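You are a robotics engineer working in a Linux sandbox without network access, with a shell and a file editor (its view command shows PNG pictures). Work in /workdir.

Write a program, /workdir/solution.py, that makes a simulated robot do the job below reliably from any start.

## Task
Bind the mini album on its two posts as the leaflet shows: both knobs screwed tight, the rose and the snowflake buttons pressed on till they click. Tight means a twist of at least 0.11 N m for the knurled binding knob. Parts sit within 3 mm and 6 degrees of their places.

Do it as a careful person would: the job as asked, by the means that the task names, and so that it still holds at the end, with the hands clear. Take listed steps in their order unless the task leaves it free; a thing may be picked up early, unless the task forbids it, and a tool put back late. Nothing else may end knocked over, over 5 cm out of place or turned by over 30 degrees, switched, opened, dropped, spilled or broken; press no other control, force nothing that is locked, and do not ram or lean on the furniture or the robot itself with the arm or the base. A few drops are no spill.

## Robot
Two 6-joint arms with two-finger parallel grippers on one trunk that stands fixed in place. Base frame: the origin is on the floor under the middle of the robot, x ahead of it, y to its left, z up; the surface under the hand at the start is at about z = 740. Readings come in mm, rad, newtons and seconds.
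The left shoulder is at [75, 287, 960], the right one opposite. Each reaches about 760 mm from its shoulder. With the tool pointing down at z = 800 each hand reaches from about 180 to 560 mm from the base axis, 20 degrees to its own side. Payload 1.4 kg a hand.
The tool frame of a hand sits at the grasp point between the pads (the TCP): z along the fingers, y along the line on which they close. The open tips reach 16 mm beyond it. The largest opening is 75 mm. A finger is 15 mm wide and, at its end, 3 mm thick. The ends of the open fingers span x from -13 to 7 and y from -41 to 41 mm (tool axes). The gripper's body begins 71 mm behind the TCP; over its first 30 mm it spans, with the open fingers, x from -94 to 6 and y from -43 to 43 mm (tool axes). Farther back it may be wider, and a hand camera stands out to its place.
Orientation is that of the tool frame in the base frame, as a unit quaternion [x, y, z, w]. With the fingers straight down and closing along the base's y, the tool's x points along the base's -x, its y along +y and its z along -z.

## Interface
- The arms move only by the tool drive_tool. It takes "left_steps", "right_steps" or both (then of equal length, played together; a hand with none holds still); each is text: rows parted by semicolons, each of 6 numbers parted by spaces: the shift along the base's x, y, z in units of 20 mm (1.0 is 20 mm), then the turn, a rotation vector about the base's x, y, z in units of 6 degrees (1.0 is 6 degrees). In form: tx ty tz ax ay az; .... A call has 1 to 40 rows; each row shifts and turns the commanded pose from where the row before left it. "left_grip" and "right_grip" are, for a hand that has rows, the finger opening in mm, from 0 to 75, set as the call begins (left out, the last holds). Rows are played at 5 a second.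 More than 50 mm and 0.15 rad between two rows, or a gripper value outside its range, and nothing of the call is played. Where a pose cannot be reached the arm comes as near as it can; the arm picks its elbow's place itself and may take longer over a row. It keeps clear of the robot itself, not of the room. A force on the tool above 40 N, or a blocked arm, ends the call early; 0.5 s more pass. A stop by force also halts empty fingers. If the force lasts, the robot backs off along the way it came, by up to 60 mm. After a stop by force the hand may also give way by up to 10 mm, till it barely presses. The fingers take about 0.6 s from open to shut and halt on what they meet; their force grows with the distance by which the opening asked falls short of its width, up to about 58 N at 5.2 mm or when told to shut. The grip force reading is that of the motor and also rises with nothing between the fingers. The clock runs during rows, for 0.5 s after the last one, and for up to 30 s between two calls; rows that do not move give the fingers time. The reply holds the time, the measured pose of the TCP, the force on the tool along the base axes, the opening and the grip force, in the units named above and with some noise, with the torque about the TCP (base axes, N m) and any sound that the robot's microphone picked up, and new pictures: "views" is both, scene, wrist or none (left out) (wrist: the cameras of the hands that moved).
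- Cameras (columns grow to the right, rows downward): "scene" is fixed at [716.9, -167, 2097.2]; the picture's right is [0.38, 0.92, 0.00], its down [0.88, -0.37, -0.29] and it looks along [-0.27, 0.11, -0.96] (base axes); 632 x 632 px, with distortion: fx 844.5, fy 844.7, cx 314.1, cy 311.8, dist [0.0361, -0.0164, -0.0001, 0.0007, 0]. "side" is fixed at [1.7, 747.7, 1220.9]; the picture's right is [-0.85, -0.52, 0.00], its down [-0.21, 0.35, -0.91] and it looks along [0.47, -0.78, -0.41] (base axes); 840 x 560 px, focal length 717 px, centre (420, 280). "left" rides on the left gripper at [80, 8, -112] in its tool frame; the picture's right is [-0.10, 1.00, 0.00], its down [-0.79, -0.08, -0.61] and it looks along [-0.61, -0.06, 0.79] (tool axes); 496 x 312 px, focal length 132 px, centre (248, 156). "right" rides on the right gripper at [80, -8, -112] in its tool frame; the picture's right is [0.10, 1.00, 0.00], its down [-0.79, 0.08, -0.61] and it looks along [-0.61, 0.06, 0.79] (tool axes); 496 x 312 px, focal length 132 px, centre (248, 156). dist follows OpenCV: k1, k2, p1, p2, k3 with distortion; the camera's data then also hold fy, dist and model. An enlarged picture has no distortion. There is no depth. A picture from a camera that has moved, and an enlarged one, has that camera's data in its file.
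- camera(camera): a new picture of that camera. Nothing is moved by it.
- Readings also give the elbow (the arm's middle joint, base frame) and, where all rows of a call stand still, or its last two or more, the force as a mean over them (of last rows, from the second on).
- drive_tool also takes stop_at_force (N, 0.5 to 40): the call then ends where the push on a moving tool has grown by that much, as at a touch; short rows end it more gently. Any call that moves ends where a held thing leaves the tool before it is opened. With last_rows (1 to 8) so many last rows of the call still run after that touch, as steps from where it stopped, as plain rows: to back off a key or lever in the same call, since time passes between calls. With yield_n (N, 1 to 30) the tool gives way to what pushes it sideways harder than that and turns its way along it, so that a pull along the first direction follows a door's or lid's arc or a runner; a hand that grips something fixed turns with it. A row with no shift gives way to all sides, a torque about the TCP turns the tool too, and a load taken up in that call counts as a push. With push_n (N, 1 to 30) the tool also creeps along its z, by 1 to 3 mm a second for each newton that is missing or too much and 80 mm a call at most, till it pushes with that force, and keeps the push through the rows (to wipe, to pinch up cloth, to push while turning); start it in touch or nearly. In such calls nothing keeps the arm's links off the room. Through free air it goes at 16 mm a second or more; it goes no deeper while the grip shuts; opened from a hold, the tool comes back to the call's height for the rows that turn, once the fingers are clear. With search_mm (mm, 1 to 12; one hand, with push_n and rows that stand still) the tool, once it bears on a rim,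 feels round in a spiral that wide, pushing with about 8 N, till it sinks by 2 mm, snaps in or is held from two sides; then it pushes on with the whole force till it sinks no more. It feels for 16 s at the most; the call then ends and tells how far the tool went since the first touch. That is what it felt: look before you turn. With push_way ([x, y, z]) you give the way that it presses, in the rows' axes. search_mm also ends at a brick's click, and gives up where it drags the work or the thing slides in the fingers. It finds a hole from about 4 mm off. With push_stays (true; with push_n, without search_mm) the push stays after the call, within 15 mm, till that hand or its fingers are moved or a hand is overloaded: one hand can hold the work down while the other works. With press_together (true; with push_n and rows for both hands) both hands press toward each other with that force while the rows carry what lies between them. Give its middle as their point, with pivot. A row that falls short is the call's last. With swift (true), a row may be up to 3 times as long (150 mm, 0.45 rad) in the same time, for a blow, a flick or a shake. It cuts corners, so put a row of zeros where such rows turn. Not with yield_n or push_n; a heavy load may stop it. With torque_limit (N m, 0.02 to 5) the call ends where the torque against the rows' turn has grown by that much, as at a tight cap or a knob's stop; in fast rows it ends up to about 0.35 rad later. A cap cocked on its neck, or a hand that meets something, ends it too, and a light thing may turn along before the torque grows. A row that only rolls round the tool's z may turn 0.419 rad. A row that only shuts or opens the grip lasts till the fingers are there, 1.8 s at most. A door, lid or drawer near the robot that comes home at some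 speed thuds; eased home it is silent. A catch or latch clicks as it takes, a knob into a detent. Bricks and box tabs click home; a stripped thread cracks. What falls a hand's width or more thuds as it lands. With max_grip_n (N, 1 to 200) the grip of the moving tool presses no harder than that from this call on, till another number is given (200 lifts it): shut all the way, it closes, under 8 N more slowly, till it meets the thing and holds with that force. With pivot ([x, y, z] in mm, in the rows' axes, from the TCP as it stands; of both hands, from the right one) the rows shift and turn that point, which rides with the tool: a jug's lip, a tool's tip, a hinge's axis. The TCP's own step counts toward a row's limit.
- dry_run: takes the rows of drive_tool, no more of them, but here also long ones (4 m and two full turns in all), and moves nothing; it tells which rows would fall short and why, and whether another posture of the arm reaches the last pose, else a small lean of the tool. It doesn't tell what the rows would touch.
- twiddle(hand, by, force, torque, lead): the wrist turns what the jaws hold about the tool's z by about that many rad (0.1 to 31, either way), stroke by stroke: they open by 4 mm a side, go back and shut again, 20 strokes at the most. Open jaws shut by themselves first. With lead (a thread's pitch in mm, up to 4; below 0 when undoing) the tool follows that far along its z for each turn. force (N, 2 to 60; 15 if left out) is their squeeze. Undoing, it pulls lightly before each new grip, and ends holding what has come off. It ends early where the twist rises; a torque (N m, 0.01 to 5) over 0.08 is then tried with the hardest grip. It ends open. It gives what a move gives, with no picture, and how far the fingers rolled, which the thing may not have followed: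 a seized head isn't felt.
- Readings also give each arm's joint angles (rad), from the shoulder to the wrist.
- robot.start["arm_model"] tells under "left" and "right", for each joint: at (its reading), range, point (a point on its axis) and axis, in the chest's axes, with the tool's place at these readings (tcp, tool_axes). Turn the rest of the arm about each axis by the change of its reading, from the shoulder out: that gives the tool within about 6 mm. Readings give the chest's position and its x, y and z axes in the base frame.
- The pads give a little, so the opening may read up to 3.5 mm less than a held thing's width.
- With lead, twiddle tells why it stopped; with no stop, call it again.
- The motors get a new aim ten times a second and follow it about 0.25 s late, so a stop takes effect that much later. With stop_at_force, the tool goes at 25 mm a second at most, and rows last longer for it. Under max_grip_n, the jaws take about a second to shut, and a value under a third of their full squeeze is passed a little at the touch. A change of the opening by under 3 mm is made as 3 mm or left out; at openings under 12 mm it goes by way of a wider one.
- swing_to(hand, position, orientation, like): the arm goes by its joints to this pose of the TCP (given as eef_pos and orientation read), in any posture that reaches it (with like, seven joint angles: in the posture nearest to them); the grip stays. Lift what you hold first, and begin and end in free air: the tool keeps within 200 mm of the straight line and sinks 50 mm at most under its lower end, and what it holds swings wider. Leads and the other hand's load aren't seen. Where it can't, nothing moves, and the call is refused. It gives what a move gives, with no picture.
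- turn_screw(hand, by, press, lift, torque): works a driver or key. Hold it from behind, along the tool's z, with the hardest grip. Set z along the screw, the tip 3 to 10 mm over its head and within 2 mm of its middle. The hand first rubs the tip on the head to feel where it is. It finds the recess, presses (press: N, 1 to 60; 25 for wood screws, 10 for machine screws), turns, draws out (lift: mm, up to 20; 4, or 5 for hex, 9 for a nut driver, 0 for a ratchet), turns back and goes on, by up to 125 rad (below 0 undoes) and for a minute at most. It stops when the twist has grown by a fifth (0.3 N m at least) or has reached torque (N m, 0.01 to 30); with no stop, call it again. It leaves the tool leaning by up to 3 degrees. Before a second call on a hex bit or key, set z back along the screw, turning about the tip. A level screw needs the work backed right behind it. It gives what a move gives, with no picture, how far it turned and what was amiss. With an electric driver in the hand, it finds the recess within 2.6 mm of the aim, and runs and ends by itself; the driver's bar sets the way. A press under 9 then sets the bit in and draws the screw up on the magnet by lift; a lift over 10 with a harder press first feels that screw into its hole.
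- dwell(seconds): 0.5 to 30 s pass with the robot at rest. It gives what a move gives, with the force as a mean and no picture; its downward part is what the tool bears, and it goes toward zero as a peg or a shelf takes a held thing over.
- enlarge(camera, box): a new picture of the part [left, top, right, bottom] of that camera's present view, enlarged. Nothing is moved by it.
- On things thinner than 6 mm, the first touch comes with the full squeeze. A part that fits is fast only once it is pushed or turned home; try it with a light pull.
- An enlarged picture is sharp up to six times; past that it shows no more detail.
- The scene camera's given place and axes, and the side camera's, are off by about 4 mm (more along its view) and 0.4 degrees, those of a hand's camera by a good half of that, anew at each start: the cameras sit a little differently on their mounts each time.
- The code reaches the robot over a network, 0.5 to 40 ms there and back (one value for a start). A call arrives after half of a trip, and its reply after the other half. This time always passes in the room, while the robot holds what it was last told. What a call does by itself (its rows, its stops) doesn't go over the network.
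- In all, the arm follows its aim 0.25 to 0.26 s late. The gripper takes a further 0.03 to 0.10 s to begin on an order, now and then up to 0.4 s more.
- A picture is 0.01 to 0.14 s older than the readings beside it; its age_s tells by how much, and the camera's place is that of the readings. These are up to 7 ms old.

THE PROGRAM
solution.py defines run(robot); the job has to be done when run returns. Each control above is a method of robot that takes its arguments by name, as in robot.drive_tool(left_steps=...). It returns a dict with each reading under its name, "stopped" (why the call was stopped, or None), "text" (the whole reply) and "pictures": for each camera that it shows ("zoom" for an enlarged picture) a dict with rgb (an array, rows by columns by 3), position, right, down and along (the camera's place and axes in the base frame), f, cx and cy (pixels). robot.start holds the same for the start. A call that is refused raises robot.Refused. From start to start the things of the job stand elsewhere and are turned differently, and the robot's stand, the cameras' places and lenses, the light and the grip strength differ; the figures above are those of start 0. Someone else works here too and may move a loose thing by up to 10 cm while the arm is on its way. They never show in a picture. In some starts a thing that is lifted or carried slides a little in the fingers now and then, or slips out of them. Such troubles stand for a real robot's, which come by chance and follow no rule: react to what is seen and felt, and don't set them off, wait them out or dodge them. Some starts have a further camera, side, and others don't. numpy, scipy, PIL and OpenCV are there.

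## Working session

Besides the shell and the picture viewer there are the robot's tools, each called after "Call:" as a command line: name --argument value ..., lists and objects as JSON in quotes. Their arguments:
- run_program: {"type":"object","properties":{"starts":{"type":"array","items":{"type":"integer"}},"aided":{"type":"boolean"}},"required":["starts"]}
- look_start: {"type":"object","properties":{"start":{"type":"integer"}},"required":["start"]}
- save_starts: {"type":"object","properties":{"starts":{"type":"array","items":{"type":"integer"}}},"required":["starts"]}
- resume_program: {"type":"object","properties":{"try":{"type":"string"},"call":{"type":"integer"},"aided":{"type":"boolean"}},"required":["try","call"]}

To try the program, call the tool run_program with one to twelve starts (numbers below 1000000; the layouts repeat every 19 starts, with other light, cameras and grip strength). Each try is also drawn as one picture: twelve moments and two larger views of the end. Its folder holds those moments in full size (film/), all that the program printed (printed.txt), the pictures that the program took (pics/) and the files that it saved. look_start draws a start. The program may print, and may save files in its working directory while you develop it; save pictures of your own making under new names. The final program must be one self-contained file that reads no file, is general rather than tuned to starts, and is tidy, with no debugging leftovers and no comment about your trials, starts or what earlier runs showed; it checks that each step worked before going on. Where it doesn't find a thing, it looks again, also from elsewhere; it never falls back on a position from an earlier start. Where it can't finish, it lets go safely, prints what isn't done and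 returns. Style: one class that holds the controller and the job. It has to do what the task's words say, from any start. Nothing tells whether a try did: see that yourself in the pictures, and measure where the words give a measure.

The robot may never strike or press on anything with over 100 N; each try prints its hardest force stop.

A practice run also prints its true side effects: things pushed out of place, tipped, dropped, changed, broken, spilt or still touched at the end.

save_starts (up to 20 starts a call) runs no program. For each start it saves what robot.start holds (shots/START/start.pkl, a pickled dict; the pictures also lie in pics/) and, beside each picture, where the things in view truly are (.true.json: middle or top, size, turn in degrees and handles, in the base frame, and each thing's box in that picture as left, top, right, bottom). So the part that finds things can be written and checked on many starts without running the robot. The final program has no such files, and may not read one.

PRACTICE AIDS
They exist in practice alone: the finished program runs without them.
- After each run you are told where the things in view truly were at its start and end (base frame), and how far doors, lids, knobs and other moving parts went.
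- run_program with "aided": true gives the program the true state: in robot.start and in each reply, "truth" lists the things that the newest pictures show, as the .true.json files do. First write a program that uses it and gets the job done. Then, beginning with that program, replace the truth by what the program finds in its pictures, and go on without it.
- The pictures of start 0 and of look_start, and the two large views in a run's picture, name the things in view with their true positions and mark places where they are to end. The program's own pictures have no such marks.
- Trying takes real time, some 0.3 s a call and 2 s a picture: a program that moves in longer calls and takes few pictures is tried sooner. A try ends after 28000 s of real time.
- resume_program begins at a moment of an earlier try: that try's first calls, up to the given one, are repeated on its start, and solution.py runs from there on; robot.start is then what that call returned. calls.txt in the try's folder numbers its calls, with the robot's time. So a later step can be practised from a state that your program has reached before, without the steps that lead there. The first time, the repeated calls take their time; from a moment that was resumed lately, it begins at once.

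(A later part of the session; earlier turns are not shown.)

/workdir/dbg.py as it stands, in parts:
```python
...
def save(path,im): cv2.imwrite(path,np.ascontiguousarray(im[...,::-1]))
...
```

View /workdir/tmp/m216.png

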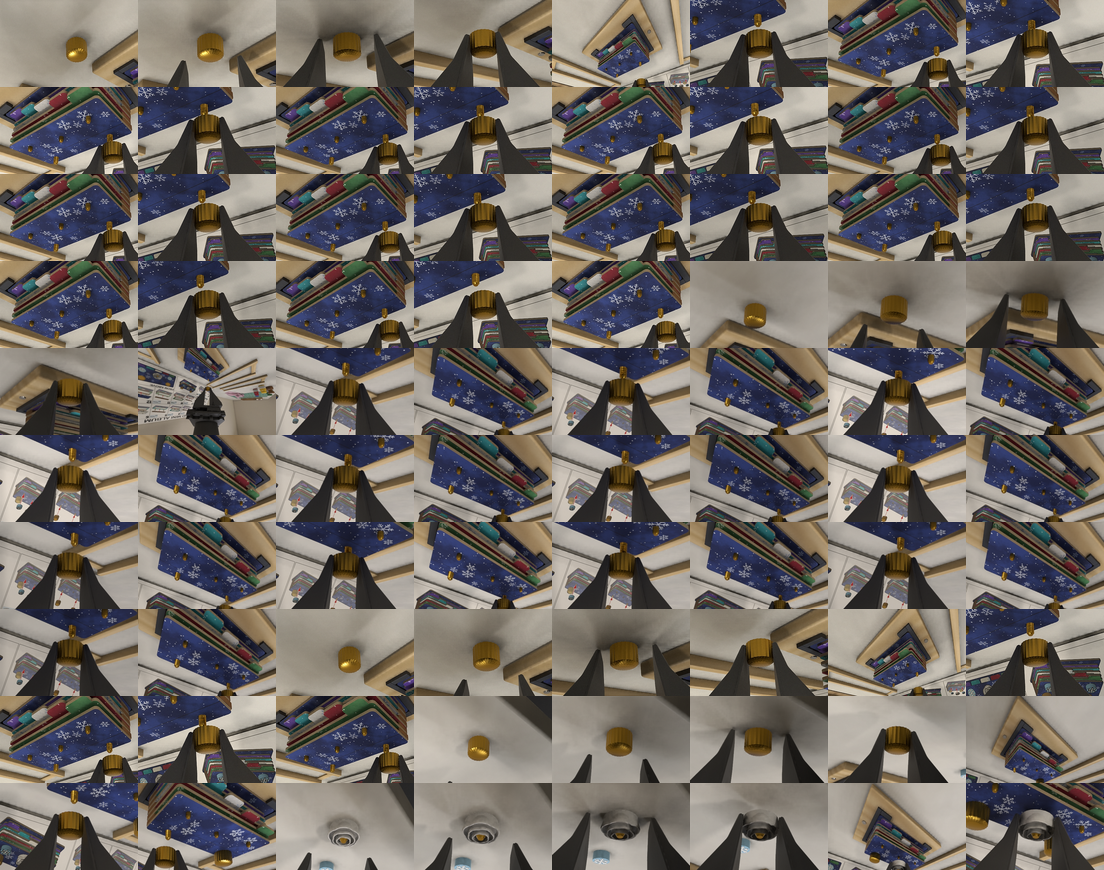

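```bash
cd /workdir && cat > tmp/dw.py <<'E'
import glob
from PIL import Image, ImageDraw
out=[]
for s in (214,217,218,219,220,222,223):
    d=f'runs/047_start{s}'
    rows=[l.split() for l in open(d+'/calls.txt')]
    pics=sorted(glob.glob(d+'/pics/*_zoom.png'), key=lambda p:int(p.split('/')[-1].split('_')[0]))
    k=0
    for r in rows:
        if r[3]=='enlarge': k+=1
        if r[3]=='dwell':
            out.append((s,r[1],[pics[i] for i in (k-2,k-1,k,k+1,k+3,k+5,k+7,k+8) if i<len(pics)]))
M=Image.new('RGB',(8*200,len(out)*130))
for i,(s,t,ps) in enumerate(out):
    for j,p in enumerate(ps):
        im=Image.open(p).convert('RGB'); im.thumbnail((198,128)); 
        ImageDraw.Draw(im).text((2,2),f'{s} {t} {p.split("/")[-1][:4]}',fill=(255,0,0))
        M.paste(im,(j*200,i*130))
M.save('tmp/dw.png')
E
python tmp/dw.py; cmp solution.py final.py && cmp solution.py runs/047_start223/solution.py && echo same; grep -n -E "open\(|truth|trace|pickle|imwrite|print\(" solution.py
```

```text
same
1670:            print(f'Stopped: {trouble}. Not yet fitted: {", ".join(self.todo)}.')
```

View /workdir/tmp/dw.png

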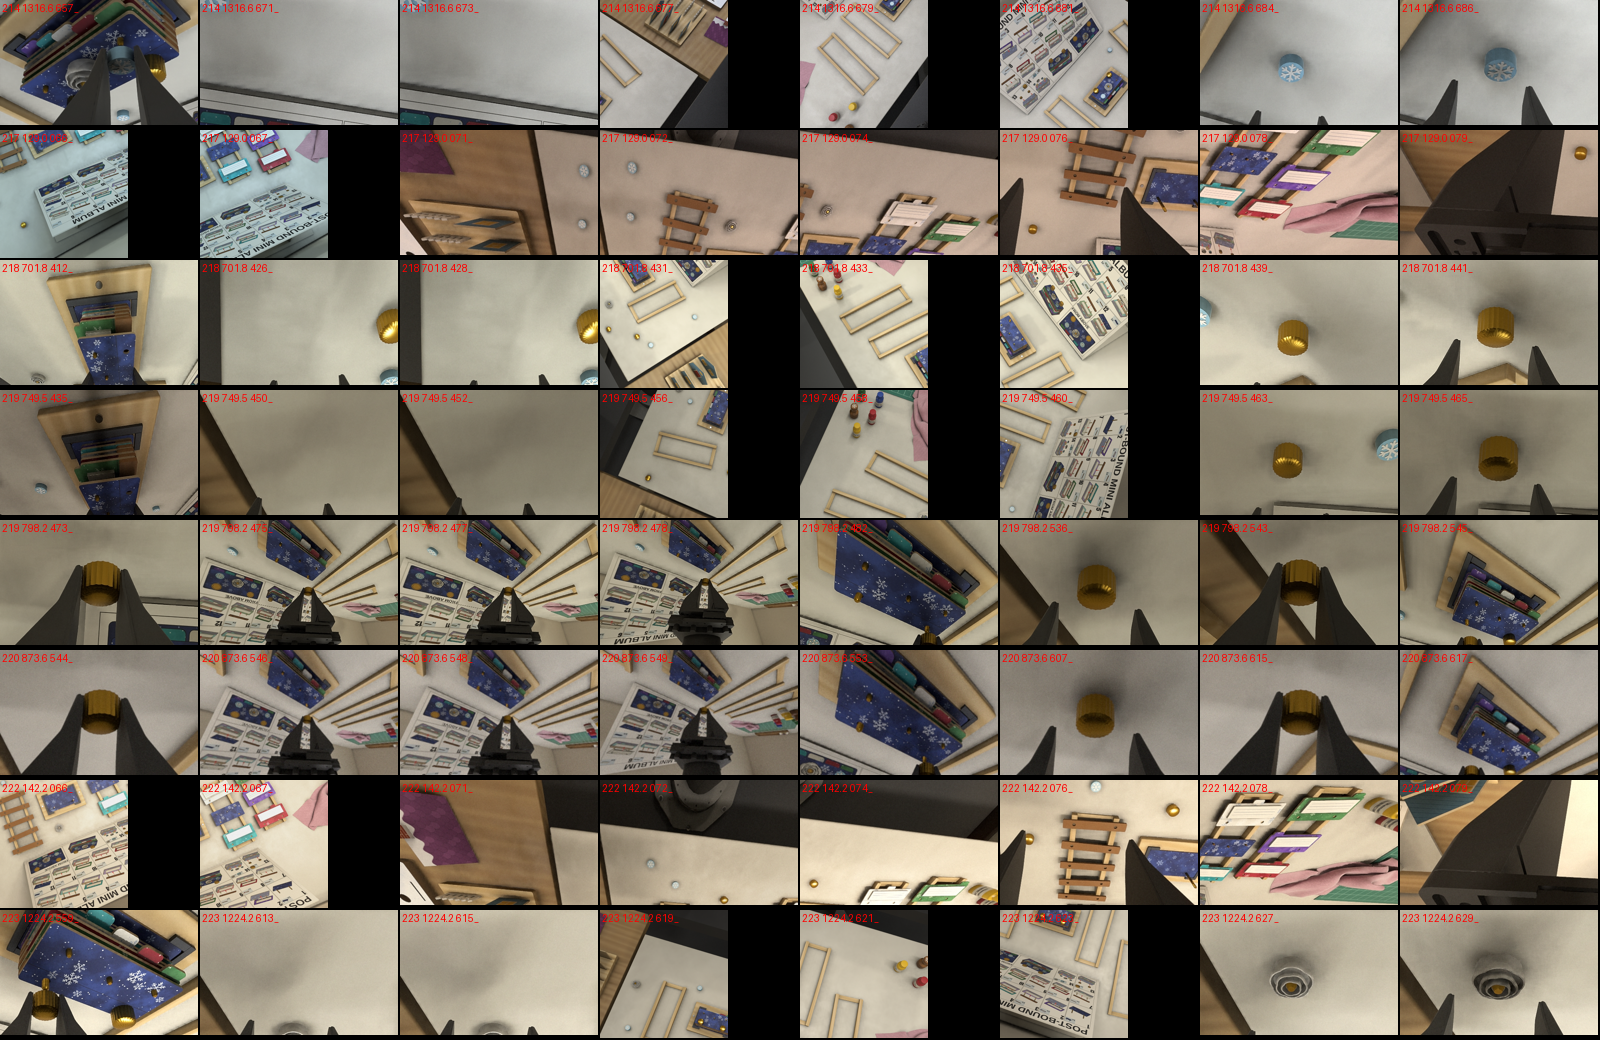

